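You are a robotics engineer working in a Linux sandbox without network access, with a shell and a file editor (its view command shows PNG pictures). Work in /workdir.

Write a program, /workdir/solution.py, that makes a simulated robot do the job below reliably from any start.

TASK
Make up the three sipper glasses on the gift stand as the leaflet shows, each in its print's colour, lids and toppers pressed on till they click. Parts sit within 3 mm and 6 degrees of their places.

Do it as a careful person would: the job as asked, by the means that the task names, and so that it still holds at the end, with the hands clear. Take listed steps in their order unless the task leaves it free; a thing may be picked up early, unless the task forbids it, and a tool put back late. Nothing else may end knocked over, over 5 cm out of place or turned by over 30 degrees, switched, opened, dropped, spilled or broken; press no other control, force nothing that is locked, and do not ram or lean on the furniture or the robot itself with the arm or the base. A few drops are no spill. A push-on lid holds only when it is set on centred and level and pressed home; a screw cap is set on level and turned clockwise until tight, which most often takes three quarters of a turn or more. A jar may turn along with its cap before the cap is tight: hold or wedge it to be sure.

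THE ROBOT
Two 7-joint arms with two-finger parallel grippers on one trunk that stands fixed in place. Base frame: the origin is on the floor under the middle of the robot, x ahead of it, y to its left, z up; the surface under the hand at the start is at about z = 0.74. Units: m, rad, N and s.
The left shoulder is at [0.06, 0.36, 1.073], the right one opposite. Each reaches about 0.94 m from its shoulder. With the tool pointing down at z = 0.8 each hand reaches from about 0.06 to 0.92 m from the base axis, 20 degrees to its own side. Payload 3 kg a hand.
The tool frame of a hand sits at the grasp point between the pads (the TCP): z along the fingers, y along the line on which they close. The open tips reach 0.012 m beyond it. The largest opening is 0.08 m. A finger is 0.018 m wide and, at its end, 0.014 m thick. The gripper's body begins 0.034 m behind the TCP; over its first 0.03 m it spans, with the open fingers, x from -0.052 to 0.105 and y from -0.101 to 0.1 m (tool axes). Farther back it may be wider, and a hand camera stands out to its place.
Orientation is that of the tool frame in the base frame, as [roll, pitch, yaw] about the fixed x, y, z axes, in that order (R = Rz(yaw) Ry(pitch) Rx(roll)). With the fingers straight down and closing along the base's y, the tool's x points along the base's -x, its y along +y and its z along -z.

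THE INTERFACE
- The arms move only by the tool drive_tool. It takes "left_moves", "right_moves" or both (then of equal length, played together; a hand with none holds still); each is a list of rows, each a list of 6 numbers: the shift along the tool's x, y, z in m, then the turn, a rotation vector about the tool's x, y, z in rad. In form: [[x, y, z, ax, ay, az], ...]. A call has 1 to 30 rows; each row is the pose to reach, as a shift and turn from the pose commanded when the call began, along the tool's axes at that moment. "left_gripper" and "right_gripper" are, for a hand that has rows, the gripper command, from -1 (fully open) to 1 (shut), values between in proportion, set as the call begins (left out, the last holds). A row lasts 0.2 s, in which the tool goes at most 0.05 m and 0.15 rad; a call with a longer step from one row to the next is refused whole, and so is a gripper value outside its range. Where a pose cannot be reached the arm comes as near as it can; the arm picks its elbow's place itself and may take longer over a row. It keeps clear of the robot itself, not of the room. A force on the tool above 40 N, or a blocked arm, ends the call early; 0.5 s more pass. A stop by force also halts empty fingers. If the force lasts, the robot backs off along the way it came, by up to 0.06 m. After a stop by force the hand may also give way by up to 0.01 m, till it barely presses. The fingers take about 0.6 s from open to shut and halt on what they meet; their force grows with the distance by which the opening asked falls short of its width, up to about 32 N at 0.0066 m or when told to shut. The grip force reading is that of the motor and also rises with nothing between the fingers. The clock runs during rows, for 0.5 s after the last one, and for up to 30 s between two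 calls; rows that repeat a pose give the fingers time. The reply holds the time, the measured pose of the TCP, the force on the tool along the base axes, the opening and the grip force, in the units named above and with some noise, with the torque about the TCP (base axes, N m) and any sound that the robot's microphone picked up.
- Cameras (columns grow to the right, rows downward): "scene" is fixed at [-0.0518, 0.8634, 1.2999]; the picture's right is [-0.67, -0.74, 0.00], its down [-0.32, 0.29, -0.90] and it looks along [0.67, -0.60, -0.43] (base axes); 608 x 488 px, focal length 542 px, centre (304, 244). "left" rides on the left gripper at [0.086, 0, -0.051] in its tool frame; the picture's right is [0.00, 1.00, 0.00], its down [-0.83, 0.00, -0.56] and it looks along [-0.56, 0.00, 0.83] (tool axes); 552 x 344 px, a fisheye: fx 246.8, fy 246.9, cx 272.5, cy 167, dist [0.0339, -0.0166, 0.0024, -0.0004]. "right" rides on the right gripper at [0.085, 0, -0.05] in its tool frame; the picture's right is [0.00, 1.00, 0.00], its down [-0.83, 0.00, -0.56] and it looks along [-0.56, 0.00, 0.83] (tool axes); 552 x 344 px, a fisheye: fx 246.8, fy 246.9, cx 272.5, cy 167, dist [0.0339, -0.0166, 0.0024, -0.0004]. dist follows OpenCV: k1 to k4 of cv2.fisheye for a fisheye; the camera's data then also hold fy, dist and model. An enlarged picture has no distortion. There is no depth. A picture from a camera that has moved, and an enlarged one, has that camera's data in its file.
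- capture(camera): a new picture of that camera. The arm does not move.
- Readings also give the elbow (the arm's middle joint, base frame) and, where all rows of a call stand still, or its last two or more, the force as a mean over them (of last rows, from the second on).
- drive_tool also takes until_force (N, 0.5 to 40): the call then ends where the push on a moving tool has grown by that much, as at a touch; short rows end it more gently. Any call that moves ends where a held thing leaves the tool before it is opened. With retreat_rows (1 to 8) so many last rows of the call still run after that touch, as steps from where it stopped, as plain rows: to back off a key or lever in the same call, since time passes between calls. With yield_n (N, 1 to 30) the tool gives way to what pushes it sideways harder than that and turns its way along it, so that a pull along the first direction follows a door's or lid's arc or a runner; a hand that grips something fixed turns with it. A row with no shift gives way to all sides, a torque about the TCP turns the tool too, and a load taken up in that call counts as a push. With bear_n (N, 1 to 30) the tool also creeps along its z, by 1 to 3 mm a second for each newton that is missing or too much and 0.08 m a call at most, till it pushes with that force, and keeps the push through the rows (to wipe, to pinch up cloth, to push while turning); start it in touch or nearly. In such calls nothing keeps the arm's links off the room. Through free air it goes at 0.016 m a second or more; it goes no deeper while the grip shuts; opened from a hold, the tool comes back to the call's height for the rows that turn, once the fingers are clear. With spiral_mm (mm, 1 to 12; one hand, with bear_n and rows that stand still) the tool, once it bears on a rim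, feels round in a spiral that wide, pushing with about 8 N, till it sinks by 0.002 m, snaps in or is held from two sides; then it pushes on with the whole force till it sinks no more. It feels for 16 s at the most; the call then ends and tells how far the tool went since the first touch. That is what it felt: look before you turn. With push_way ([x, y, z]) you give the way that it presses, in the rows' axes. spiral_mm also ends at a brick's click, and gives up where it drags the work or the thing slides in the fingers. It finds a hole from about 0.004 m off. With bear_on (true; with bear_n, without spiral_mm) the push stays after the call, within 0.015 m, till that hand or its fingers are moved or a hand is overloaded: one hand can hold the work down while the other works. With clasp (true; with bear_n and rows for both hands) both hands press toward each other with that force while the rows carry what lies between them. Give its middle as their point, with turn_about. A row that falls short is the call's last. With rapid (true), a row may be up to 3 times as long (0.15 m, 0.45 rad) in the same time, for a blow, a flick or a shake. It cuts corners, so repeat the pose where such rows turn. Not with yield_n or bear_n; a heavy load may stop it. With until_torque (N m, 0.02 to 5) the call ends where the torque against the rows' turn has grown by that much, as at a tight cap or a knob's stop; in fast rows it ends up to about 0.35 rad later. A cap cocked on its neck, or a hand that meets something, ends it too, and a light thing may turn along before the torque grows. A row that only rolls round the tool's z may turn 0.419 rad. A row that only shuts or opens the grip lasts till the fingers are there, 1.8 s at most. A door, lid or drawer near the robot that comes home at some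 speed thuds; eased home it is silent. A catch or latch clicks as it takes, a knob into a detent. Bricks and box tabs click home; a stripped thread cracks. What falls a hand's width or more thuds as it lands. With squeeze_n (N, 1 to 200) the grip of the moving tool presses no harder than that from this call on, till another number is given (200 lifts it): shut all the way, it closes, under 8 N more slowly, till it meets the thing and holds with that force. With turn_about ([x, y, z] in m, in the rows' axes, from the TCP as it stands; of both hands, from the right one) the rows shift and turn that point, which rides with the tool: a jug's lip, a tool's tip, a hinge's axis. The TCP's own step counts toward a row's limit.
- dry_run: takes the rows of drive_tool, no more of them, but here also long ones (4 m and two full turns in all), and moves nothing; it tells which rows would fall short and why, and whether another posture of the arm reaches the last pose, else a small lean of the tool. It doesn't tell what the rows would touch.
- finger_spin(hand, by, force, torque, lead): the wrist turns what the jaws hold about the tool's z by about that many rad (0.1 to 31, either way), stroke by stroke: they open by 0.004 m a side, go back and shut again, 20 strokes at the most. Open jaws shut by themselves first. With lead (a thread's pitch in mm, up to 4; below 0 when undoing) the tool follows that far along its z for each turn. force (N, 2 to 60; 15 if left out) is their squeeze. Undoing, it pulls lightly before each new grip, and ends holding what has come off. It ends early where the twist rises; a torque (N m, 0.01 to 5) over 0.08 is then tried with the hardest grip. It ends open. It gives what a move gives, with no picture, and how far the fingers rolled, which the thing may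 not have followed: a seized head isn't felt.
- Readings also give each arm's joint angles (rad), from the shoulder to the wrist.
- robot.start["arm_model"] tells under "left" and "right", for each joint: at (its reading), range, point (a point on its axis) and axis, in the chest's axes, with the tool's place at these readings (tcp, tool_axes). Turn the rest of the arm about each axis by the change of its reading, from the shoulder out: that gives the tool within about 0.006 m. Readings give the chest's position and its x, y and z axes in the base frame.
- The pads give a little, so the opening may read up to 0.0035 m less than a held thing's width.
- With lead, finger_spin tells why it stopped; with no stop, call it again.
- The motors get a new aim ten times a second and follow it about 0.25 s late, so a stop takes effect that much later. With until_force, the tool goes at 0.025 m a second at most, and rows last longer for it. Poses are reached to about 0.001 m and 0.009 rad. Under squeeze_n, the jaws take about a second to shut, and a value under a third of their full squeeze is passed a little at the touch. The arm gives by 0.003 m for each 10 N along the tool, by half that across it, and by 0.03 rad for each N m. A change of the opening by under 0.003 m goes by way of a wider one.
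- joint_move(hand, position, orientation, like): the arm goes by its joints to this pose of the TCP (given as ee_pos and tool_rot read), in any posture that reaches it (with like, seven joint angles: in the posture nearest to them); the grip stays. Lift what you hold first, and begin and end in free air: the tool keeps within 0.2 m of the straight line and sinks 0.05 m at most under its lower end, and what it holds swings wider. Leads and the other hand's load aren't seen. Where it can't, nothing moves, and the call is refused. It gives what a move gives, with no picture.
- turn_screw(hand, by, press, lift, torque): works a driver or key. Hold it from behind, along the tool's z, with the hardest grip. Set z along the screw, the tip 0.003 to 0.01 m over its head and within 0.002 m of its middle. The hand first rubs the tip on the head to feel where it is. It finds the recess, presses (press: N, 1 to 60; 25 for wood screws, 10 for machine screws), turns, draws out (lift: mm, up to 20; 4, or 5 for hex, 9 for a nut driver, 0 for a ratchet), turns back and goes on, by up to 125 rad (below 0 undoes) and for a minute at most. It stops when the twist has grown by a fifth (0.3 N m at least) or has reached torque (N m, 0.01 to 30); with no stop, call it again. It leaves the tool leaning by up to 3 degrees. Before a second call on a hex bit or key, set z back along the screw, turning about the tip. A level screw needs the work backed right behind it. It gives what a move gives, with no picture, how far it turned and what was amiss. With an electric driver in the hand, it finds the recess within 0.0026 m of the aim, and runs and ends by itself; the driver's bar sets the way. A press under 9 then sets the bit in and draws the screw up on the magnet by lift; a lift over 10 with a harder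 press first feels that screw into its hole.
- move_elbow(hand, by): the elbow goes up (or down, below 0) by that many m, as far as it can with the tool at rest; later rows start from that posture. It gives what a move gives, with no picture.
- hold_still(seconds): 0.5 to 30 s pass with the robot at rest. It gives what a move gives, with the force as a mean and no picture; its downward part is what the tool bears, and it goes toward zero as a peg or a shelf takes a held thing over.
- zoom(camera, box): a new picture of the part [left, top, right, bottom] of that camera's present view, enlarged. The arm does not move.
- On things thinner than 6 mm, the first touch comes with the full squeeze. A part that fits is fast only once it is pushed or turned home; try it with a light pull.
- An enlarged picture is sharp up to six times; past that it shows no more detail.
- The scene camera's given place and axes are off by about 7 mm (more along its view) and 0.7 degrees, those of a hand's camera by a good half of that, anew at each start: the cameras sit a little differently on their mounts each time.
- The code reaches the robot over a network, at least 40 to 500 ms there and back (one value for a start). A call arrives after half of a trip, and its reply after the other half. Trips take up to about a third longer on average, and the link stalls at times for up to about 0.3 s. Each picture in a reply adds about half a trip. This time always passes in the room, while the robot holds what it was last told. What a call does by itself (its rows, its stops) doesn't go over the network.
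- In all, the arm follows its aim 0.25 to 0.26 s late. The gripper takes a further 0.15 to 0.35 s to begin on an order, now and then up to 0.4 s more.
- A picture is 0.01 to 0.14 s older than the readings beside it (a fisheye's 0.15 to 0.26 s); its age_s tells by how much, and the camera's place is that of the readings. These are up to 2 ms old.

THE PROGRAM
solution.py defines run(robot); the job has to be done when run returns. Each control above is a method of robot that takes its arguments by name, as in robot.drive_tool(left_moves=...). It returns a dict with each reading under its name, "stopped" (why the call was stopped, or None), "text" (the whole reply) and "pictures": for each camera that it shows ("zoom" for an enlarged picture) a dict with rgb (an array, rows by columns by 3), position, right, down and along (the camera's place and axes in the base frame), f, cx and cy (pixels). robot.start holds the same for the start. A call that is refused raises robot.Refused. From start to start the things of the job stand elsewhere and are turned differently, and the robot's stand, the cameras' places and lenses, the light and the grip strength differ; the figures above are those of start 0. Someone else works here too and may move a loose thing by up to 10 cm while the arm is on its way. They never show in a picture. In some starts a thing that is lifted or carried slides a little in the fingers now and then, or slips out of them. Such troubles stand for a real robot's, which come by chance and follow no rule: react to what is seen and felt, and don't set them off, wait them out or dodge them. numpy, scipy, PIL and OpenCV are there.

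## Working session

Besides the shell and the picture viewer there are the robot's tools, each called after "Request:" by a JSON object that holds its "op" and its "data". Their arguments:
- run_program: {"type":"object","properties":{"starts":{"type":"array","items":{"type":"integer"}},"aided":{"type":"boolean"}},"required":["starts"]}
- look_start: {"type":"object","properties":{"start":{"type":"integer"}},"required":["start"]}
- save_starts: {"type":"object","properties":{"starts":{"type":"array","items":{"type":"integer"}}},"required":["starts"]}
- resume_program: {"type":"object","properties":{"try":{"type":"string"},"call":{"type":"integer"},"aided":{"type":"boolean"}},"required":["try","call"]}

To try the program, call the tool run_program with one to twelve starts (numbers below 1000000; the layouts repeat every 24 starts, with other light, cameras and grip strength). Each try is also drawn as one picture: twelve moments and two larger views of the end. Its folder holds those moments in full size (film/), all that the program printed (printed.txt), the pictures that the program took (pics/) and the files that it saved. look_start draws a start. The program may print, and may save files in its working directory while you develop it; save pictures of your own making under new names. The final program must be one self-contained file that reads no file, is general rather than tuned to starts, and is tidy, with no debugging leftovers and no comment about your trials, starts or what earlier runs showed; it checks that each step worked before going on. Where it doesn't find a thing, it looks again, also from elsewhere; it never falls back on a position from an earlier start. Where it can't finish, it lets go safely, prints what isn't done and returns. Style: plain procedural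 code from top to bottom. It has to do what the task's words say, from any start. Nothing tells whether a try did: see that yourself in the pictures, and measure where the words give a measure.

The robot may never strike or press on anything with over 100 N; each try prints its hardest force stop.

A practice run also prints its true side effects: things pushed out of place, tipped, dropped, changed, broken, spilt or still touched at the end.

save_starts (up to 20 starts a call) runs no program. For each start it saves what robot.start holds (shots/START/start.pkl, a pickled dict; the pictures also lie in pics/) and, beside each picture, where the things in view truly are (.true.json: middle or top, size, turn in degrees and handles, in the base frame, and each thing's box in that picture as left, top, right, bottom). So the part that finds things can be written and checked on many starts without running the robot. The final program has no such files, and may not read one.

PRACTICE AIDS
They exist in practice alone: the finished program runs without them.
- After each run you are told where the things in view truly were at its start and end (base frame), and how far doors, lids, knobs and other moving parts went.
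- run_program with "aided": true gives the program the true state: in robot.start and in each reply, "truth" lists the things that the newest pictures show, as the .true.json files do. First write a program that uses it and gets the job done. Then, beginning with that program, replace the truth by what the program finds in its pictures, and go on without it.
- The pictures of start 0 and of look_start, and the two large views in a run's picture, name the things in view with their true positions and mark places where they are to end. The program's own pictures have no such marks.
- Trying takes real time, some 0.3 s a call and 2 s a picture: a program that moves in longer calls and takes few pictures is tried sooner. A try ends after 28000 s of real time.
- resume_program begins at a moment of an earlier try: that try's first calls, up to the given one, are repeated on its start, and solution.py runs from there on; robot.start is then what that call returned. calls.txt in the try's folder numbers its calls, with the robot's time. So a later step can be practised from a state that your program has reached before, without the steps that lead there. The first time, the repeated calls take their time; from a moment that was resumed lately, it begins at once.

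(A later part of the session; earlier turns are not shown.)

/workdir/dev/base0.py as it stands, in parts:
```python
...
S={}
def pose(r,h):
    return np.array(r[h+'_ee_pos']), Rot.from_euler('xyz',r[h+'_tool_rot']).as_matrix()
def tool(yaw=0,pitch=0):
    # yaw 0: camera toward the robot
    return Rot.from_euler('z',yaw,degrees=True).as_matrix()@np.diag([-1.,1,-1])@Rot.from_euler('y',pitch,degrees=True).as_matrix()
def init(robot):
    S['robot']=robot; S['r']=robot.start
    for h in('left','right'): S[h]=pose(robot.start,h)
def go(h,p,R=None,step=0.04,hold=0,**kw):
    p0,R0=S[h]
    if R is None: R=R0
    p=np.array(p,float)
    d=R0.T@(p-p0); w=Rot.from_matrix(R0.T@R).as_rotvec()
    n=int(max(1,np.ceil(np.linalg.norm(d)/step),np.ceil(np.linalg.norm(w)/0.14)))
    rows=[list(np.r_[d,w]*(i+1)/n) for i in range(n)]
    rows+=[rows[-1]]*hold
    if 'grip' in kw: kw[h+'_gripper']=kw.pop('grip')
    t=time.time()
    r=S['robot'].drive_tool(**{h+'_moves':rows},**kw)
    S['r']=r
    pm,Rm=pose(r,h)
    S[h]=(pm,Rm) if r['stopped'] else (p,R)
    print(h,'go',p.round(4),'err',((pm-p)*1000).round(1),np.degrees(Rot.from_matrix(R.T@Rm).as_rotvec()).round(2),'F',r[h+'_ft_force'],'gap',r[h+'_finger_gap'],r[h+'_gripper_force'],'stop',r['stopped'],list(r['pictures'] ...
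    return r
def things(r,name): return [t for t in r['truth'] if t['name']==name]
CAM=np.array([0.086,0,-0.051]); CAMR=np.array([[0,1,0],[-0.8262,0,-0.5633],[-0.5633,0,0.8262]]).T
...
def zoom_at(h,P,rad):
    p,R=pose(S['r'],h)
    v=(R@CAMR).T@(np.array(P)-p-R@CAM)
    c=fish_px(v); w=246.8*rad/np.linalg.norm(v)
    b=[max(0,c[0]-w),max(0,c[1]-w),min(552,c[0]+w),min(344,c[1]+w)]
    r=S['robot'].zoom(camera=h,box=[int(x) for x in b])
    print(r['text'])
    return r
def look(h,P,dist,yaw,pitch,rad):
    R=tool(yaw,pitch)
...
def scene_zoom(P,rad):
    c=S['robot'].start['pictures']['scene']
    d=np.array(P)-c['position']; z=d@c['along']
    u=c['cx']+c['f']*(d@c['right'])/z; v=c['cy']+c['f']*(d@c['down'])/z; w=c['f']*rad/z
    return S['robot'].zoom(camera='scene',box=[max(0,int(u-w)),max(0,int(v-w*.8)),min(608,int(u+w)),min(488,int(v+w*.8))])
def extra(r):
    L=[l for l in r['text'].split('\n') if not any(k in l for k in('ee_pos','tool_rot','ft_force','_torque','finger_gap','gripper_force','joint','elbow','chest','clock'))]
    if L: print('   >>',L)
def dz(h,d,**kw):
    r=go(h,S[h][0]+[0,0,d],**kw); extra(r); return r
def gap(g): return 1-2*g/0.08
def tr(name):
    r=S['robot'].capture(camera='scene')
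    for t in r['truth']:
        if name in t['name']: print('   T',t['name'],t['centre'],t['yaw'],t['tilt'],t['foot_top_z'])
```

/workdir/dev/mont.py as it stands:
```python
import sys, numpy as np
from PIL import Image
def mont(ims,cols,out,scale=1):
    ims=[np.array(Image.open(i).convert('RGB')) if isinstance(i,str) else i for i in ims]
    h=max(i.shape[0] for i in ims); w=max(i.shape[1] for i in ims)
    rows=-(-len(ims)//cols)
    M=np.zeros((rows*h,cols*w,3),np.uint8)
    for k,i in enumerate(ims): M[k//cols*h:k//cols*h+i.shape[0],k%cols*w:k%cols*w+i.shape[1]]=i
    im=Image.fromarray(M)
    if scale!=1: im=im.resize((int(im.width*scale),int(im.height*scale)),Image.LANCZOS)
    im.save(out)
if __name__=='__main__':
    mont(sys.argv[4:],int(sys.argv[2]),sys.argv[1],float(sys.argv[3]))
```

Request:
{"op": "run_program", "data": {"starts": [4], "aided": true}}

```text
start 4: the program crashed; ended at 72 s after 45 calls; force stops 0; side effects: gs purple lid is still touched; picture: runs/008_start4/film.png
truly, at the start (base frame, m): gift stand middle [0.614, 0.17, 0.749], turned 104.0 degrees; purple glass boot middle [0.761, 0.606, 0.751], turned -147.0 degrees; sipper glass middle [0.689, 0.474, 0.792], turned -113.0 degrees; purple straw middle [0.686, -0.175, 0.815], turned 0.0 degrees; pink glass boot middle [0.748, 0.22, 0.751], turned -30.0 degrees; sipper glass middle [0.541, 0.63, 0.783], turned 150.0 degrees; pink straw middle [0.506, -0.175, 0.815], turned 0.0 degrees; yellow glass boot middle [0.631, 0.355, 0.758], turned -174.0 degrees; sipper glass middle [0.535, 0.545, 0.792], turned 176.0 degrees; yellow straw middle [0.596, -0.175, 0.815], turned 0.0 degrees; purple sipper lid middle [0.594, -0.065, 0.758], turned 124.0 degrees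; purple straw topper middle [0.441, 0.27, 0.749], turned 172.0 degrees; pink sipper lid middle [0.582, -0.277, 0.749], turned -161.0 degrees; pink straw topper middle [0.47, 0.155, 0.749], turned 5.0 degrees; yellow sipper lid middle [0.779, -0.302, 0.749], turned 177.0 degrees; yellow straw topper middle [0.466, -0.19, 0.758], turned 117.0 degrees
truly, at the end (base frame, m): gift stand middle [0.614, 0.171, 0.749], turned 104.0 degrees; purple glass boot middle [0.633, 0.092, 0.763], turned 136.0 degrees; sipper glass middle [0.633, 0.092, 0.798], turned 171.0 degrees; purple straw middle [0.686, -0.175, 0.815], turned 0.0 degrees; pink glass boot middle [0.748, 0.22, 0.751], turned -30.0 degrees; sipper glass middle [0.541, 0.63, 0.783], turned 150.0 degrees; pink straw middle [0.506, -0.175, 0.815], turned 0.0 degrees; yellow glass boot middle [0.631, 0.355, 0.758], turned -174.0 degrees; sipper glass middle [0.535, 0.545, 0.792], turned 176.0 degrees; yellow straw middle [0.596, -0.175, 0.815], turned 0.0 degrees; purple sipper lid middle [0.633, 0.094, 0.861], turned 138.0 degrees; purple straw topper middle [0.441, 0.27, 0.749], turned 172.0 degrees; pink sipper lid middle [0.582, -0.277, 0.749], turned -161.0 degrees; pink straw topper middle [0.47, 0.155, 0.749], turned 5.0 degrees; yellow sipper lid middle [0.779, -0.302, 0.749], turned 177.0 degrees; yellow straw topper middle [0.466, -0.19, 0.758], turned 117.0 degrees
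  T sipper glass [0.633, 0.092, 0.798] 171.0 0 [0.755, 0.841]
   T sipper glass [0.541, 0.63, 0.783] 150.0 0 [0.74, 0.826]
   T sipper glass [0.535, 0.545, 0.792] 176.0 0 [0.749, 0.835]
2.39 times; it has an f, cx and cy of its own
left go [0.6335 0.0923 1.03  ] err [-0.7  0.1 -0.9] [ 0.   -0.11 -0.11] F [0.4, 0.0, -0.3] gap 0.0797 0.3 stop None [] t 1.2 clk 54.8
left go [ 0.594 -0.065  1.03 ] err [-2.1  0.6 -1.4] [-0.03  0.23 -0.01] F [0.3, 0.3, -0.5] gap 0.0797 0.1 stop None [] t 1.3 clk 56.4
left go [ 0.594 -0.065  0.786] err [-1.5 -0.9 -1.2] [-0.02  0.   -0.01] F [0.4, -0.2, 0.0] gap 0.0797 0.0 stop None [] t 1.7 clk 58.6
left go [ 0.594 -0.065  0.766] err [-0.7 -1.2 -0.9] [-0.02  0.   -0.01] F [0.0, 1.0, 1.0] gap 0.0797 0.0 stop None [] t 1.5 clk 59.9
left go [ 0.594 -0.065  0.766] err [-0.7 -1.  -1. ] [-0.09  0.   -0.01] F [1.2, -0.3, -0.3] gap 0.0519 40.0 stop None [] t 2.5 clk 62.0
   >> ['left_mean force: [-0.21, 0.17, 0.23]', 'right_mean force: [0.02, -0.04, 0.02]']
left go [ 0.594 -0.065  0.806] err [-1.5  0.4 -0.4] [-0.02  0.   -0.01] F [0.2, -1.1, -0.3] gap 0.0519 39.8 stop None [] t 2.4 clk 63.6
left go [ 0.594 -0.065  1.04 ] err [-0.5  0.8  0.2] [-0.02  0.11 -0.01] F [0.4, -0.3, -0.3] gap 0.0519 40.4 stop None [] t 1.9 clk 65.5
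left go [0.6334 0.0924 1.04  ] err [-1.2 -1.1 -1.3] [0.03 0.   0.12] F [0.1, 0.5, -0.2] gap 0.0519 39.7 stop None [] t 3.4 clk 67.9
left go [0.6334 0.0924 0.878 ] err [-0.5  1.6  1.2] [0.03 0.   0.12] F [0.1, 0.1, 0.6] gap 0.0519 39.8 stop None [] t 2.8 clk 70.3
left go [0.6334 0.0924 0.868 ] err [0.2 0.3 0.3] [0.03 0.   0.12] F [-1.0, 0.0, -0.5] gap 0.0519 40.5 stop None [] t 1.7 clk 71.6
1.26 times; it has an f, cx and cy of its own
Traceback (most recent call last):
  File "solution.py", line 86, in run
    dz(h,-0.03,step=0.001,until_force=4)
    ~~^^^^^^^^^^^^^^^^^^^^^^^^^^^^^^^^^^
  File "solution.py", line 57, in dz
    r=go(h,S[h][0]+[0,0,d],**kw); extra(r); return r
  File "solution.py", line 23, in go
    r=S['robot'].drive_tool(**{h+'_moves':rows},**kw)
Refused: the rows must be a list of 1 to 30 entries
```

```bash
cd /workdir; grep -v "mean force" runs/008_start4/printed.txt | sed -n '7,42p' | cut -c1-230 | sed 's/left go//; s/\[\] t.*//'; sed -i 's/np.ceil(np.linalg.norm(d)\/step)/np.ceil(np.linalg.norm(d)\/step-1e-6)/' dev/base0.py; sed -i "s/'chest','clock'/'chest','clock','right_mean'/" dev/base0.py
cat dev/base0.py > solution.py; cat >> solution.py <<'E'
def carry(h,src,zg,yaw,dst,z1,yaw2,g0,g1):
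    go(h,[*S[h][0][:2],1.03])
    go(h,[*src,1.03],tool(yaw),grip=gap(g0))
    go(h,[*src,zg+0.02]); go(h,[*src,zg],step=0.01)
    dz(h,0,grip=1,hold=3)
    go(h,[*src,zg+0.04],step=0.01); go(h,[*src,1.04]); 
    go(h,[*dst,1.04],tool(yaw2))
    go(h,[*dst,z1+0.01]); go(h,[*dst,z1],step=0.005)
    zoom_at(h,S[h][0]+[0,0,-0.02],0.07)
def run(robot):
    init(robot)
    a=np.radians(104); P=np.array([0.614,0.17])-0.08*np.array([np.cos(a),np.sin(a)])
    h='left'
    dz(h,-0.03,step=0.001,until_force=4)
    dz(h,-0.02,step=0.001,until_force=15)
    dz(h,-0.02,step=0.001,until_force=15)
    dz(h,0,grip=-1,hold=3); dz(h,0.08); tr('purple sipper lid')
    zoom_at(h,[*P,0.85],0.05)
    go(h,[0.45,0.35,1.05],tool(0))
    h='right'
    carry(h,[0.686,-0.175],0.871,0,P,0.99,60,0.04,0.04)
    dz(h,-0.04,step=0.002,until_force=3)
    tr('purple straw')
E
```

```text
 [0.761 0.606 0.798] err [ 0.4  0.  -0.2] [-0.02  0.   -0.03] F [-1.1, -1.3, -0.3] gap 0.0566 40.2 stop None 
 [0.761 0.606 1.04 ] err [ 1.3  2.2 -1. ] [-0.02  0.11 -0.03] F [0.6, 0.6, -1.0] gap 0.0566 39.5 stop None 
 [0.6334 0.0924 1.04  ] err [1.4 0.3 0. ] [-0.21 -0.29  0.24] F [0.8, -0.1, -0.9] gap 0.0566 40.0 stop None 
 [0.6334 0.0924 0.795 ] err [-0.2  1.   0.9] [-0.03 -0.17  0.01] F [-0.5, -1.1, -0.3] gap 0.0566 40.1 stop None 
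 [0.6334 0.0924 0.785 ] err [0.3 0.5 0.1] [ 0.09 -0.11  0.01] F [-0.4, 0.1, -1.2] gap 0.0566 40.2 stop None 
1.26 times; it has an f, cx and cy of its own
 [0.6334 0.0924 0.755 ] err [ 0.3 -0.4 21.3] [ 0.09 -0.11  0.01] F [0.1, 1.4, -0.2] gap 0.0566 40.1 stop stopped in row 7 (left hand): the force on the tool changed by as much as was asked; the commanded pose now lies on th
   >> ["stopped in row 7 (left hand): the force on the tool changed by as much as was asked; the commanded pose now lies on the row's line, as far along as the tool got"]
 [0.6337 0.092  0.7763] err [ 0.1 -0.3  0.1] [0. 0. 0.] F [0.5, 0.2, -0.8] gap 0.08 0.1 stop None 
 [0.6337 0.092  0.8563] err [ 0.8  0.8 -1.3] [0. 0. 0.] F [0.4, 0.4, -1.2] gap 0.08 0.0 stop None 
   T purple glass boot [0.634, 0.091, 0.763] 137.0 0 [0.752, 0.774]
3.55 times; it has an f, cx and cy of its own
 [0.6337 0.092  1.03  ] err [0.8 1.2 1. ] [0. 0. 0.] F [0.0, -0.5, -1.2] gap 0.08 0.1 stop None 
 [0.689 0.474 1.03 ] err [-0.9  1.3  1.3] [ 0.09 -0.   -0.21] F [0.5, -1.7, 1.7] gap 0.08 0.1 stop None 
 [0.689 0.474 0.84 ] err [0.  2.2 2.3] [ 0.02 -0.11 -0.09] F [-0.8, 0.7, 0.9] gap 0.08 0.0 stop None 
 [0.689 0.474 0.82 ] err [0.  1.  1.1] [-0.02 -0.    0.02] F [-0.2, 0.1, 0.4] gap 0.08 0.0 stop None 
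 [0.689 0.474 0.82 ] err [0.  0.8 1.4] [-0.09 -0.    0.02] F [-0.3, -0.8, -0.2] gap 0.0498 39.7 stop None 
 [0.689 0.474 0.86 ] err [-1.3 -0.1  0.7] [-0.02 -0.    0.02] F [-0.9, -0.2, -0.8] gap 0.0498 39.6 stop None 
 [0.689 0.474 1.04 ] err [-3.5  2.  -0.2] [-0.02  0.11  0.02] F [0.2, -0.1, -1.7] gap 0.0498 40.0 stop None 
 [0.6334 0.0924 1.04  ] err [-0.8 -1.1 -1.2] [-0.21 -0.    0.01] F [0.5, -0.4, -1.5] gap 0.0498 39.7 stop None 
 [0.6334 0.0924 0.865 ] err [-0.3 -0.6  0.8] [-0.09 -0.    0.01] F [0.1, 0.2, -0.3] gap 0.0498 40.0 stop None 
 [0.6334 0.0924 0.855 ] err [ 0.1  0.3 -1.2] [0.03 0.11 0.01] F [0.2, 0.8, -0.7] gap 0.0498 39.6 stop None 
1.24 times; it has an f, cx and cy of its own
 [0.6334 0.0924 0.815 ] err [ 0.1 -0.1 12.3] [-0.09  0.11  0.01] F [0.2, -0.1, 0.6] gap 0.0498 39.6 stop stopped in row 17 (left hand): the force on the tool changed by as much as was asked; the commanded pose now lies on t
   >> ["stopped in row 17 (left hand): the force on the tool changed by as much as was asked; the commanded pose now lies on the row's line, as far along as the tool got"]
 [0.6335 0.0923 0.8273] err [0. 0. 0.] [0. 0. 0.] F [-0.2, 0.2, -0.1] gap 0.0797 0.0 stop None 
 [0.6335 0.0923 0.9073] err [-1.1  1.3 -1.8] [ 0.    0.   -0.11] F [0.6, -0.1, -0.3] gap 0.0797 0.1 stop None 
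   T sipper glass [0.633, 0.092, 0.798] 171.0 0 [0.755, 0.841]
   T sipper glass [0.541, 0.63, 0.783] 150.0 0 [0.74, 0.826]
   T sipper glass [0.535, 0.545, 0.792] 176.0 0 [0.749, 0.835]
2.39 times; it has an f, cx and cy of its own
 [0.6335 0.0923 1.03  ] err [-0.7  0.1 -0.9] [ 0.   -0.11 -0.11] F [0.4, 0.0, -0.3] gap 0.0797 0.3 stop None 
 [ 0.594 -0.065  1.03 ] err [-2.1  0.6 -1.4] [-0.03  0.23 -0.01] F [0.3, 0.3, -0.5] gap 0.0797 0.1 stop None 
 [ 0.594 -0.065  0.786] err [-1.5 -0.9 -1.2] [-0.02  0.   -0.01] F [0.4, -0.2, 0.0] gap 0.0797 0.0 stop None 
 [ 0.594 -0.065  0.766] err [-0.7 -1.2 -0.9] [-0.02  0.   -0.01] F [0.0, 1.0, 1.0] gap 0.0797 0.0 stop None 
 [ 0.594 -0.065  0.766] err [-0.7 -1.  -1. ] [-0.09  0.   -0.01] F [1.2, -0.3, -0.3] gap 0.0519 40.0 stop None 
```

Request:
{"op": "resume_program", "data": {"try": "008_start4", "call": 44, "aided": true}}

```text
start 4: the program ran to its end; ended at 106 s after 21 calls; force stops 0; side effects: gs purple straw is still touched; picture: runs/009_start4/film.png
truly, at the start (base frame, m): gift stand middle [0.614, 0.17, 0.749], turned 104.0 degrees; purple glass boot middle [0.761, 0.606, 0.751], turned -147.0 degrees; sipper glass middle [0.689, 0.474, 0.792], turned -113.0 degrees; purple straw middle [0.686, -0.175, 0.815], turned 0.0 degrees; pink glass boot middle [0.748, 0.22, 0.751], turned -30.0 degrees; sipper glass middle [0.541, 0.63, 0.783], turned 150.0 degrees; pink straw middle [0.506, -0.175, 0.815], turned 0.0 degrees; yellow glass boot middle [0.631, 0.355, 0.758], turned -174.0 degrees; sipper glass middle [0.535, 0.545, 0.792], turned 176.0 degrees; yellow straw middle [0.596, -0.175, 0.815], turned 0.0 degrees; purple sipper lid middle [0.594, -0.065, 0.758], turned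 124.0 degrees; purple straw topper middle [0.441, 0.27, 0.749], turned 172.0 degrees; pink sipper lid middle [0.582, -0.277, 0.749], turned -161.0 degrees; pink straw topper middle [0.47, 0.155, 0.749], turned 5.0 degrees; yellow sipper lid middle [0.779, -0.302, 0.749], turned 177.0 degrees; yellow straw topper middle [0.466, -0.19, 0.758], turned 117.0 degrees
truly, at the end (base frame, m): gift stand middle [0.613, 0.171, 0.749], turned 104.0 degrees; purple glass boot middle [0.634, 0.092, 0.763], turned 137.0 degrees; sipper glass middle [0.634, 0.093, 0.798], turned 171.0 degrees; purple straw middle [0.635, 0.093, 0.893], turned 60.0 degrees; pink glass boot middle [0.748, 0.22, 0.751], turned -30.0 degrees; sipper glass middle [0.541, 0.63, 0.783], turned 150.0 degrees; pink straw middle [0.506, -0.175, 0.815], turned 0.0 degrees; yellow glass boot middle [0.631, 0.355, 0.758], turned -174.0 degrees; sipper glass middle [0.535, 0.545, 0.792], turned 176.0 degrees; yellow straw middle [0.596, -0.175, 0.815], turned 0.0 degrees; purple sipper lid middle [0.634, 0.093, 0.843], turned 138.0 degrees; purple straw topper middle [0.441, 0.27, 0.749], turned 172.0 degrees; pink sipper lid middle [0.582, -0.277, 0.749], turned -161.0 degrees; pink straw topper middle [0.47, 0.155, 0.749], turned 5.0 degrees; yellow sipper lid middle [0.779, -0.302, 0.749], turned 177.0 degrees; yellow straw topper middle [0.466, -0.19, 0.758], turned 117.0 degrees
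anded pose now lies on the row's line, as far along as the tool got [] t 3.5 clk 79.2
   >> ["stopped in row 10 (left hand): the force on the tool changed by as much as was asked; the commanded pose now lies on the row's line, as far along as the tool got"]
left go [0.6346 0.092  0.8511] err [-0.8  1.3 -0.5] [0. 0. 0.] F [-0.3, -0.1, -0.3] gap 0.0799 0.1 stop None [] t 2.5 clk 81.0
   >> ['left_mean force: [0.09, -0.08, 0.31]']
left go [0.6346 0.092  0.9311] err [-2.3  1.  -2.2] [-0.05 -0.11 -0.06] F [-0.3, 1.6, -1.0] gap 0.0799 0.1 stop None [] t 0.9 clk 82.1
   T purple sipper lid [0.634, 0.093, 0.843] 138.0 0 [0.834, 0.852]
3.26 times; it has an f, cx and cy of its own
left go [0.45 0.35 1.05] err [-2.1 -0.4 -0.6] [-0.09  0.23 -0.09] F [0.0, -0.6, 1.1] gap 0.0799 0.0 stop None [] t 2.8 clk 86.0
right go [ 0.4494 -0.349   1.03  ] err [-1.3 -0.7 -0.5] [0. 0. 0.] F [0.6, -0.2, -0.7] gap 0.0801 0.0 stop None [] t 0.7 clk 86.8
right go [ 0.686 -0.175  1.03 ] err [-0.8 -0.6  1.6] [ 0.09  0.11 -0.02] F [0.5, 0.6, 0.5] gap 0.04 0.1 stop None [] t 1.8 clk 89.1
right go [ 0.686 -0.175  0.891] err [ 0.1 -1.9  0.7] [-0.03  0.   -0.02] F [-0.6, 0.4, 0.2] gap 0.04 0.1 stop None [] t 1.7 clk 90.6
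right go [ 0.686 -0.175  0.871] err [-0.5 -1.4  0.2] [-0.03  0.   -0.02] F [-0.5, 0.4, 0.0] gap 0.04 0.0 stop None [] t 0.8 clk 91.6
right go [ 0.686 -0.175  0.871] err [-0.5 -1.3  0.1] [-0.03  0.11 -0.02] F [0.3, 0.2, 0.5] gap 0.0071 40.0 stop None [] t 2.4 clk 93.7
   >> ['left_mean force: [-0.18, 0.05, 0.19]']
right go [ 0.686 -0.175  0.911] err [ 0.1 -0.8 -0.2] [-0.03  0.11 -0.02] F [-0.1, 0.6, -0.5] gap 0.0071 40.2 stop None [] t 2.4 clk 95.2
right go [ 0.686 -0.175  1.04 ] err [ 1.3 -1.  -0.3] [-0.03  0.11 -0.02] F [0.1, 0.3, -0.4] gap 0.0071 40.1 stop None [] t 2.2 clk 96.6
right go [0.6334 0.0924 1.04  ] err [0.3 0.2 0. ] [0.09 0.11 0.09] F [-0.1, -0.7, -0.4] gap 0.0071 40.0 stop None [] t 3.3 clk 98.9
right go [0.6334 0.0924 1.    ] err [ 0.2  0.3 -0.8] [0.03 0.11 0.21] F [-0.2, 0.6, 0.2] gap 0.0071 40.0 stop None [] t 1.8 clk 99.9
right go [0.6334 0.0924 0.99  ] err [0.1 0.3 0.5] [0.03 0.11 0.21] F [0.9, -1.0, -0.5] gap 0.0071 40.3 stop None [] t 1.3 clk 101.0
1.25 times; it has an f, cx and cy of its own
right go [0.6334 0.0924 0.95  ] err [ 1.1  0.1 -0.7] [0.03 0.11 0.21] F [-0.2, 0.2, -0.4] gap 0.0071 39.5 stop None [] t 5.8 clk 105.9
   T purple straw [0.635, 0.093, 0.893] 60.0 0 [0.827, 0.959]
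   T purple straw topper [0.441, 0.27, 0.749] 172.0 0 [0.74, 0.758]
```

```bash
cd /workdir; head -7 runs/009_start4/printed.txt | cut -c1-330; python3 dev/mont.py /tmp/a.png 4 0.7 runs/008_start4/pics/*zoom.png runs/009_start4/pics/*zoom.png
```

```text
left go [0.6332 0.0923 0.8391] err [ 0.3  0.3 12. ] [-0.11 -0.    0.  ] F [-0.3, -0.4, 1.3] gap 0.0522 39.7 stop stopped in row 21 (left hand): the force on the tool changed by as much as was asked; the commanded pose now lies on the row's line, as far along as the tool got [] t 6.4 clk 74.0
   >> ['heard: snap', "stopped in row 21 (left hand): the force on the tool changed by as much as was asked; the commanded pose now lies on the row's line, as far along as the tool got"]
left go [0.6335 0.0926 0.8311] err [ 0.4 -0.1 19.9] [ 0.11  0.   -0.  ] F [-0.3, -0.3, 0.8] gap 0.0522 39.9 stop stopped in row 10 (left hand): the force on the tool changed by as much as was asked; the commanded pose now lies on the row's line, as far along as the tool got [] t 3.8 clk 76.6
   >> ["stopped in row 10 (left hand): the force on the tool changed by as much as was asked; the commanded pose now lies on the row's line, as far along as the tool got"]
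left go [0.6339 0.0925 0.831 ] err [ 0.7 -0.5 20.1] [0. 0. 0.] F [-0.2, -0.8, 1.3] gap 0.0522 39.9 stop stopped in row 10 (left hand): the force on the tool changed by as much as was asked; the commanded pose now lies on the row's line, as far along as the tool got [] t 3.5 clk 79.2
   >> ["stopped in row 10 (left hand): the force on the tool changed by as much as was asked; the commanded pose now lies on the row's line, as far along as the tool got"]
left go [0.6346 0.092  0.8511] err [-0.8  1.3 -0.5] [0. 0. 0.] F [-0.3, -0.1, -0.3] gap 0.0799 0.1 stop None [] t 2.5 clk 81.0
```

View /tmp/a.png

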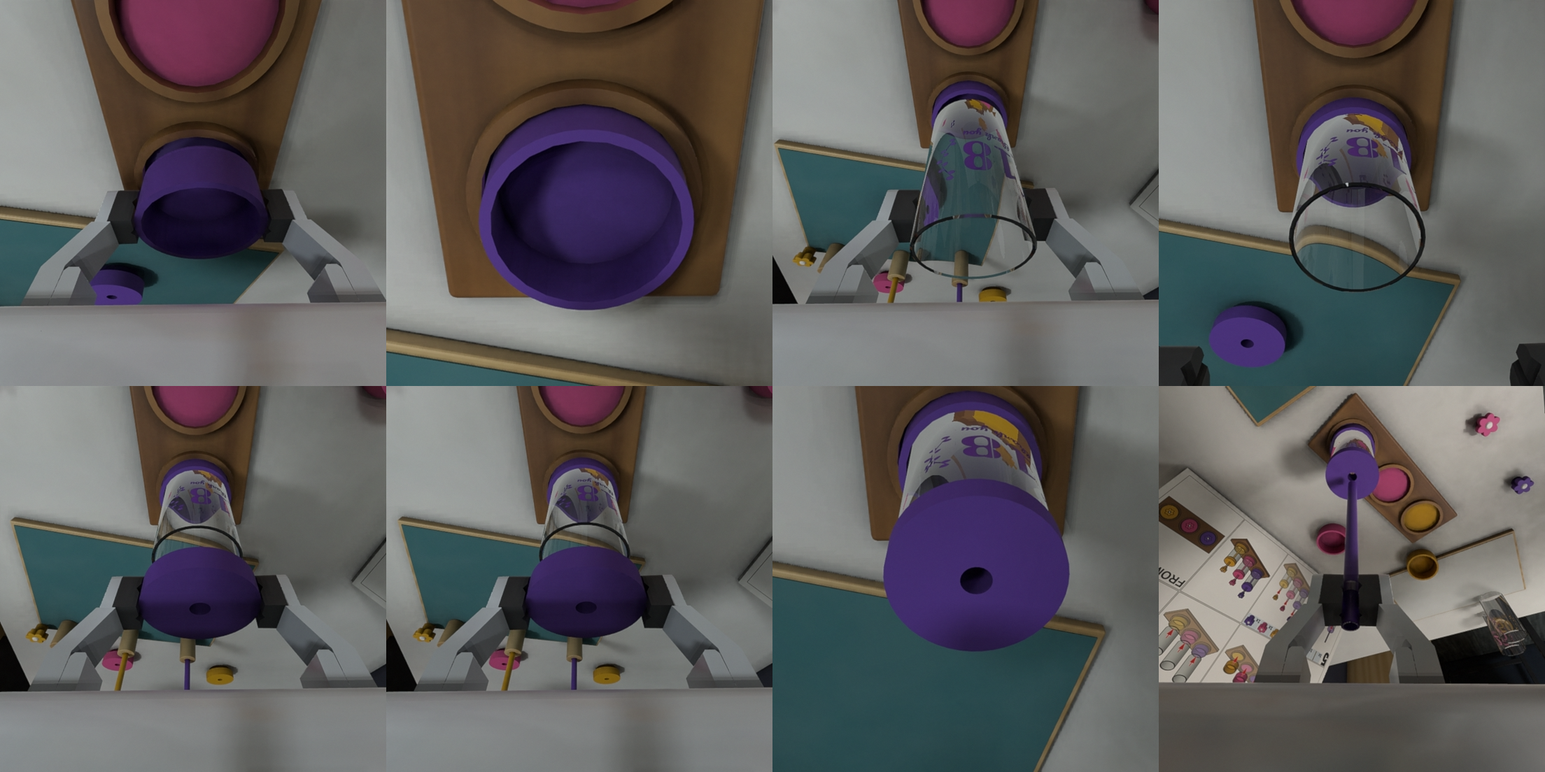

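```bash
cd /workdir; python3 - <<'E'
s=open('dev/base0.py').read()
i=s.index("    print(h,'go'"); j=s.index('\n',i)
s=s[:i]+"    if S.get('v',1): print(h[0],pm.round(4),'err',((pm-p)*1000).round(1),'F',r[h+'_ft_force'],'gap',r[h+'_finger_gap'],'stop',(r['stopped'] or '')[:70],r.get('heard',''))"+s[j:]
s=s.replace("    if L: print('   >>',L)","    L=[l for l in L if not l.startswith('stopped in')]\n    if L and S.get('v',1): print('   >>',L)").replace("    print(r['text'])\n    return r\ndef look","    return r\ndef look")
open('dev/base0.py','w').write(s)
E
cat dev/base0.py > solution.py; cat >> solution.py <<'E'
def run(robot):
    init(robot)
    h='right'
    dz(h,-0.055,step=0.005,until_force=3)
    dz(h,-0.03,step=0.002,until_force=2)
    dz(h,0,grip=gap(0.03),hold=3); dz(h,0.06); tr('purple straw')
    zoom_at(h,[0.634,0.093,0.87],0.04)
    S['v']=0
    go(h,[0.5,-0.3,1.05],tool(0))
    h='left'
    go(h,[0.441,0.27,1.0],tool(-82),grip=gap(0.045))
    go(h,[0.441,0.27,0.78]); go(h,[0.441,0.27,0.7555],step=0.01)
    S['v']=1
    dz(h,0,grip=1,hold=3)
    dz(h,0.2)
    go(h,[0.634,0.093,0.95],tool(-76))
    go(h,[0.634,0.093,0.915],step=0.01)
    zoom_at(h,S[h][0]+[0,0,-0.01],0.035)
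    r=robot.capture(camera='scene')
    t=things(r,'purple straw')[0]; u=things(r,'purple straw topper')[0]; print(t,u)
    d=np.array(t['centre'])-u['centre']; d[2]=0
    P=pose(S['r'],h)[0]+d
    for off in (0.003,0.002,0.001):
        go(h,P+[off,0,-0.005],step=0.005)
        r=dz(h,-0.025,step=0.001,until_force=3)
        scene_zoom([0.634,0.093,0.88],0.04)
        if 'heard' in r: break
        go(h,P+[off,0,-0.005],step=0.005)
    dz(h,-0.02,step=0.001,until_force=12)
    dz(h,0,grip=gap(0.045),hold=3); dz(h,0.06); tr('purple straw')
    scene_zoom([0.634,0.093,0.85],0.06)
E
```

```text
(no output)
```

Request:
{"op": "resume_program", "data": {"try": "009_start4", "call": 65, "aided": true}}

```text
start 4: the program ran to its end; ended at 145 s after 28 calls; force stops 0; side effects: none; picture: runs/010_start4/film.png
truly, at the start (base frame, m): gift stand middle [0.614, 0.17, 0.749], turned 104.0 degrees; purple glass boot middle [0.761, 0.606, 0.751], turned -147.0 degrees; sipper glass middle [0.689, 0.474, 0.792], turned -113.0 degrees; purple straw middle [0.686, -0.175, 0.815], turned 0.0 degrees; pink glass boot middle [0.748, 0.22, 0.751], turned -30.0 degrees; sipper glass middle [0.541, 0.63, 0.783], turned 150.0 degrees; pink straw middle [0.506, -0.175, 0.815], turned 0.0 degrees; yellow glass boot middle [0.631, 0.355, 0.758], turned -174.0 degrees; sipper glass middle [0.535, 0.545, 0.792], turned 176.0 degrees; yellow straw middle [0.596, -0.175, 0.815], turned 0.0 degrees; purple sipper lid middle [0.594, -0.065, 0.758], turned 124.0 degrees; purple straw topper middle [0.441, 0.27, 0.749], turned 172.0 degrees; pink sipper lid middle [0.582, -0.277, 0.749], turned -161.0 degrees; pink straw topper middle [0.47, 0.155, 0.749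], turned 5.0 degrees; yellow sipper lid middle [0.779, -0.302, 0.749], turned 177.0 degrees; yellow straw topper middle [0.466, -0.19, 0.758], turned 117.0 degrees
truly, at the end (base frame, m): gift stand middle [0.614, 0.171, 0.749], turned 104.0 degrees; purple glass boot middle [0.634, 0.092, 0.763], turned 138.0 degrees; sipper glass middle [0.635, 0.092, 0.798], turned 173.0 degrees; purple straw middle [0.635, 0.092, 0.826], turned 57.0 degrees; pink glass boot middle [0.748, 0.22, 0.751], turned -30.0 degrees; sipper glass middle [0.541, 0.63, 0.783], turned 150.0 degrees; pink straw middle [0.506, -0.175, 0.815], turned 0.0 degrees; yellow glass boot middle [0.631, 0.355, 0.758], turned -174.0 degrees; sipper glass middle [0.535, 0.545, 0.792], turned 176.0 degrees; yellow straw middle [0.596, -0.175, 0.815], turned 0.0 degrees; purple sipper lid middle [0.635, 0.092, 0.843], turned 140.0 degrees; purple straw topper middle [0.635, 0.092, 0.891], turned 179.0 degrees; pink sipper lid middle [0.582, -0.277, 0.749], turned -161.0 degrees; pink straw topper middle [0.47, 0.155, 0.749], turned 5.0 degrees; yellow sipper lid middle [0.779, -0.302, 0.749], turned 177.0 degrees; yellow straw topper middle [0.466, -0.19, 0.758], turned 117.0 degrees
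r [0.6337 0.0926 0.8948] err [-0.6 -0.1  0.3] F [0.8, 0.6, -0.8] gap 0.0076 stop  
r [0.6348 0.092  0.8813] err [ 0.5 -0.7 16.8] F [0.0, 0.3, 0.2] gap 0.0076 stop stopped in row 9 (right hand): the force on the tool changed by as muc 
r [0.6349 0.0919 0.8813] err [ 0.1 -0.1  0. ] F [-0.4, -0.5, 0.8] gap 0.03 stop  
   >> ['left_mean force: [0.0, -0.17, -0.08]']
r [0.635  0.0921 0.9411] err [ 0.2  0.1 -0.2] F [-0.5, 0.9, -0.4] gap 0.03 stop  
   T purple straw [0.635, 0.092, 0.826] 60.0 0 [0.76, 0.892]
   T purple straw topper [0.441, 0.27, 0.749] 172.0 0 [0.74, 0.758]
l [0.4405 0.2686 0.7564] err [-0.5 -1.4  0.9] F [0.4, 0.3, 1.0] gap 0.0254 stop  
   >> ['left_mean force: [-0.28, 0.07, 0.88]']
l [0.4406 0.2704 0.9532] err [-0.4  0.4 -2.3] F [-0.2, -0.7, -0.3] gap 0.0254 stop  
l [0.6324 0.0927 0.9494] err [-1.6 -0.3 -0.6] F [-0.9, 0.8, 0.5] gap 0.0254 stop  
l [0.6339 0.0925 0.9147] err [-0.1 -0.5 -0.3] F [0.1, -1.2, 1.2] gap 0.0254 stop  
{'name': 'purple straw', 'centre': [0.635, 0.092, 0.826], 'size': [0.008, 0.008, 0.132], 'yaw': 60.0, 'tilt': 0, 'foot_top_z': [0.76, 0.892]} {'name': 'purple straw topper', 'centre': [0.634, 0.094, 0.907], 'size': [0.027, 0.027, 0.018], 'yaw': 179.0, 'tilt': 0, 'foot_top_z': [0.898, 0.916]}
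l [0.6381 0.0899 0.9099] err [ 0.2 -0.6  0.2] F [0.4, -0.4, 0.1] gap 0.0254 stop  
l [0.6377 0.0902 0.9085] err [-0.2 -0.3 23.8] F [0.9, -0.5, 1.9] gap 0.0254 stop stopped in row 5 (left hand): the force on the tool changed by as much 
l [0.6374 0.0905 0.9091] err [-0.5  0.  -0.6] F [-0.7, 0.8, 0.1] gap 0.0254 stop  
l [0.636  0.0909 0.9091] err [-0.9  0.4 -0.6] F [0.0, 0.5, 0.3] gap 0.0254 stop  
l [0.6372 0.0904 0.8987] err [ 0.3 -0.1 14. ] F [-1.3, 0.0, 0.8] gap 0.0254 stop stopped in row 13 (left hand): the force on the tool changed by as muc snap
   >> ['heard: snap']
l [0.6371 0.0902 0.8984] err [-0.1 -0.2 19.7] F [-0.5, 0.4, 2.4] gap 0.0254 stop stopped in row 9 (left hand): the force on the tool changed by as much 
l [0.6362 0.0912 0.8973] err [-0.9  1.  -1.1] F [0.4, 0.1, 0.6] gap 0.0452 stop  
   >> ['left_mean force: [-0.29, -0.25, 0.58]']
l [0.6371 0.0909 0.9578] err [ 0.   0.7 -0.6] F [0.2, 0.2, -0.3] gap 0.0452 stop  
   T purple straw [0.635, 0.092, 0.826] 57.0 0 [0.76, 0.892]
   T purple straw topper [0.635, 0.092, 0.891] 179.0 0 [0.882, 0.9]
```

```bash
cd /workdir; python3 dev/mont.py /tmp/a.png 3 0.75 runs/010_start4/pics/*zoom.png; ls runs/010_start4/pics/*zoom.png
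```

```text
runs/010_start4/pics/092_zoom.png
runs/010_start4/pics/103_zoom.png
runs/010_start4/pics/107_zoom.png
runs/010_start4/pics/112_zoom.png
runs/010_start4/pics/117_zoom.png
```

View /tmp/a.png

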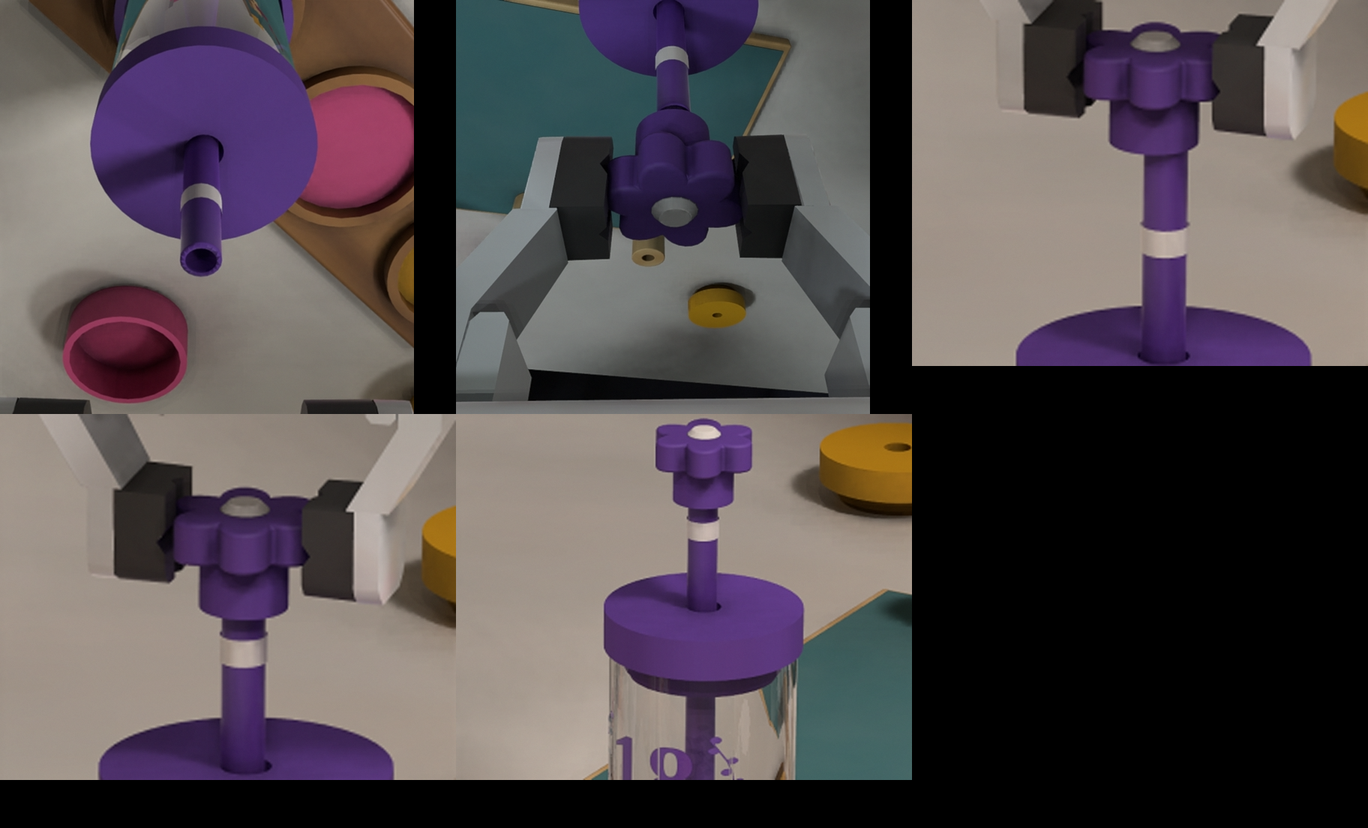

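```bash
cd /workdir
cat > /tmp/sim.py <<'E'
import numpy as np,sys
sys.path.insert(0,'/workdir/dev')
from base0 import *
def cov(views):
    J=[]
    for yaw,pitch,zt,u,v in views:
        R=tool(yaw,pitch); Rc=R@CAMR
        d=np.array([np.sin(np.radians(u)),np.sin(np.radians(v)),0]); d[2]=np.sqrt(1-d@d)
        dw=Rc@d; zc=zt+(R@CAM)[2]; L=(zc-0.755)/-dw[2]; q=d*L
        K=np.array([[0,-q[2],q[1]],[q[2],0,-q[0]],[-q[1],q[0],0]])
        A=np.hstack([np.eye(3),-K,-Rc.T])
        e1=np.cross(d,[0,1,0]); e1/=np.linalg.norm(e1); e2=np.cross(d,e1)
        W=np.array([e1/0.00012,e2/0.00012,d/(0.004*L)])
        J.append(W@A)
    J.append(np.diag([1/.003]*3+[1/.006]*3+[0]*3))
    J=np.vstack(J); C=np.linalg.inv(J.T@J)
    out=[]
    for p in ([0,0,0],[0,0,0.12],[0,0,0.17]):
        q=CAMR.T@(np.array(p)-CAM); K=np.array([[0,-q[2],q[1]],[q[2],0,-q[0]],[-q[1],q[0],0]])
        A=CAMR@np.hstack([np.eye(3),-K]); out.append((np.sqrt(np.diag(A@C[:6,:6]@A.T))*1000).round(2))
    return out,np.degrees(np.sqrt(np.diag(C)[3:6])).round(3)
print(cov([(-80,0,.92,0,0),(0,0,.92,0,0),(80,0,.92,0,0),(0,30,.92,0,-20),(0,0,1.05,0,0)]))
print(cov([(-90,0,.92,0,5),(0,0,.92,30,-20),(90,0,.92,0,5),(0,25,.92,-30,-20),(0,20,1.05,0,0),(0,-15,.92,0,-10)]))
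print(cov([(-90,0,.92,0,10),(-30,0,.92,25,-25),(90,0,.92,0,10),(30,0,.92,-25,-25),(0,20,1.08,0,0),(0,25,.92,0,10)]))
print(cov([(-90,0,.92,0,10),(-45,0,.92,25,-25),(90,0,.92,0,10),(45,0,.92,-25,-25),(0,20,1.08,0,0)]))
E
python3 /tmp/sim.py
```

```text
([array([0.33, 0.23, 0.76]), array([0.29, 0.1 , 0.76]), array([0.28, 0.1 , 0.76])], array([0.051, 0.052, 0.094]))
([array([0.21, 0.25, 0.35]), array([0.12, 0.12, 0.35]), array([0.1 , 0.09, 0.35])], array([0.057, 0.064, 0.043]))
([array([0.2 , 0.2 , 0.39]), array([0.12, 0.1 , 0.39]), array([0.1 , 0.08, 0.39])], array([0.049, 0.05 , 0.037]))
([array([0.28, 0.25, 0.88]), array([0.13, 0.12, 0.88]), array([0.09, 0.08, 0.88])], array([0.079, 0.061, 0.043]))
```

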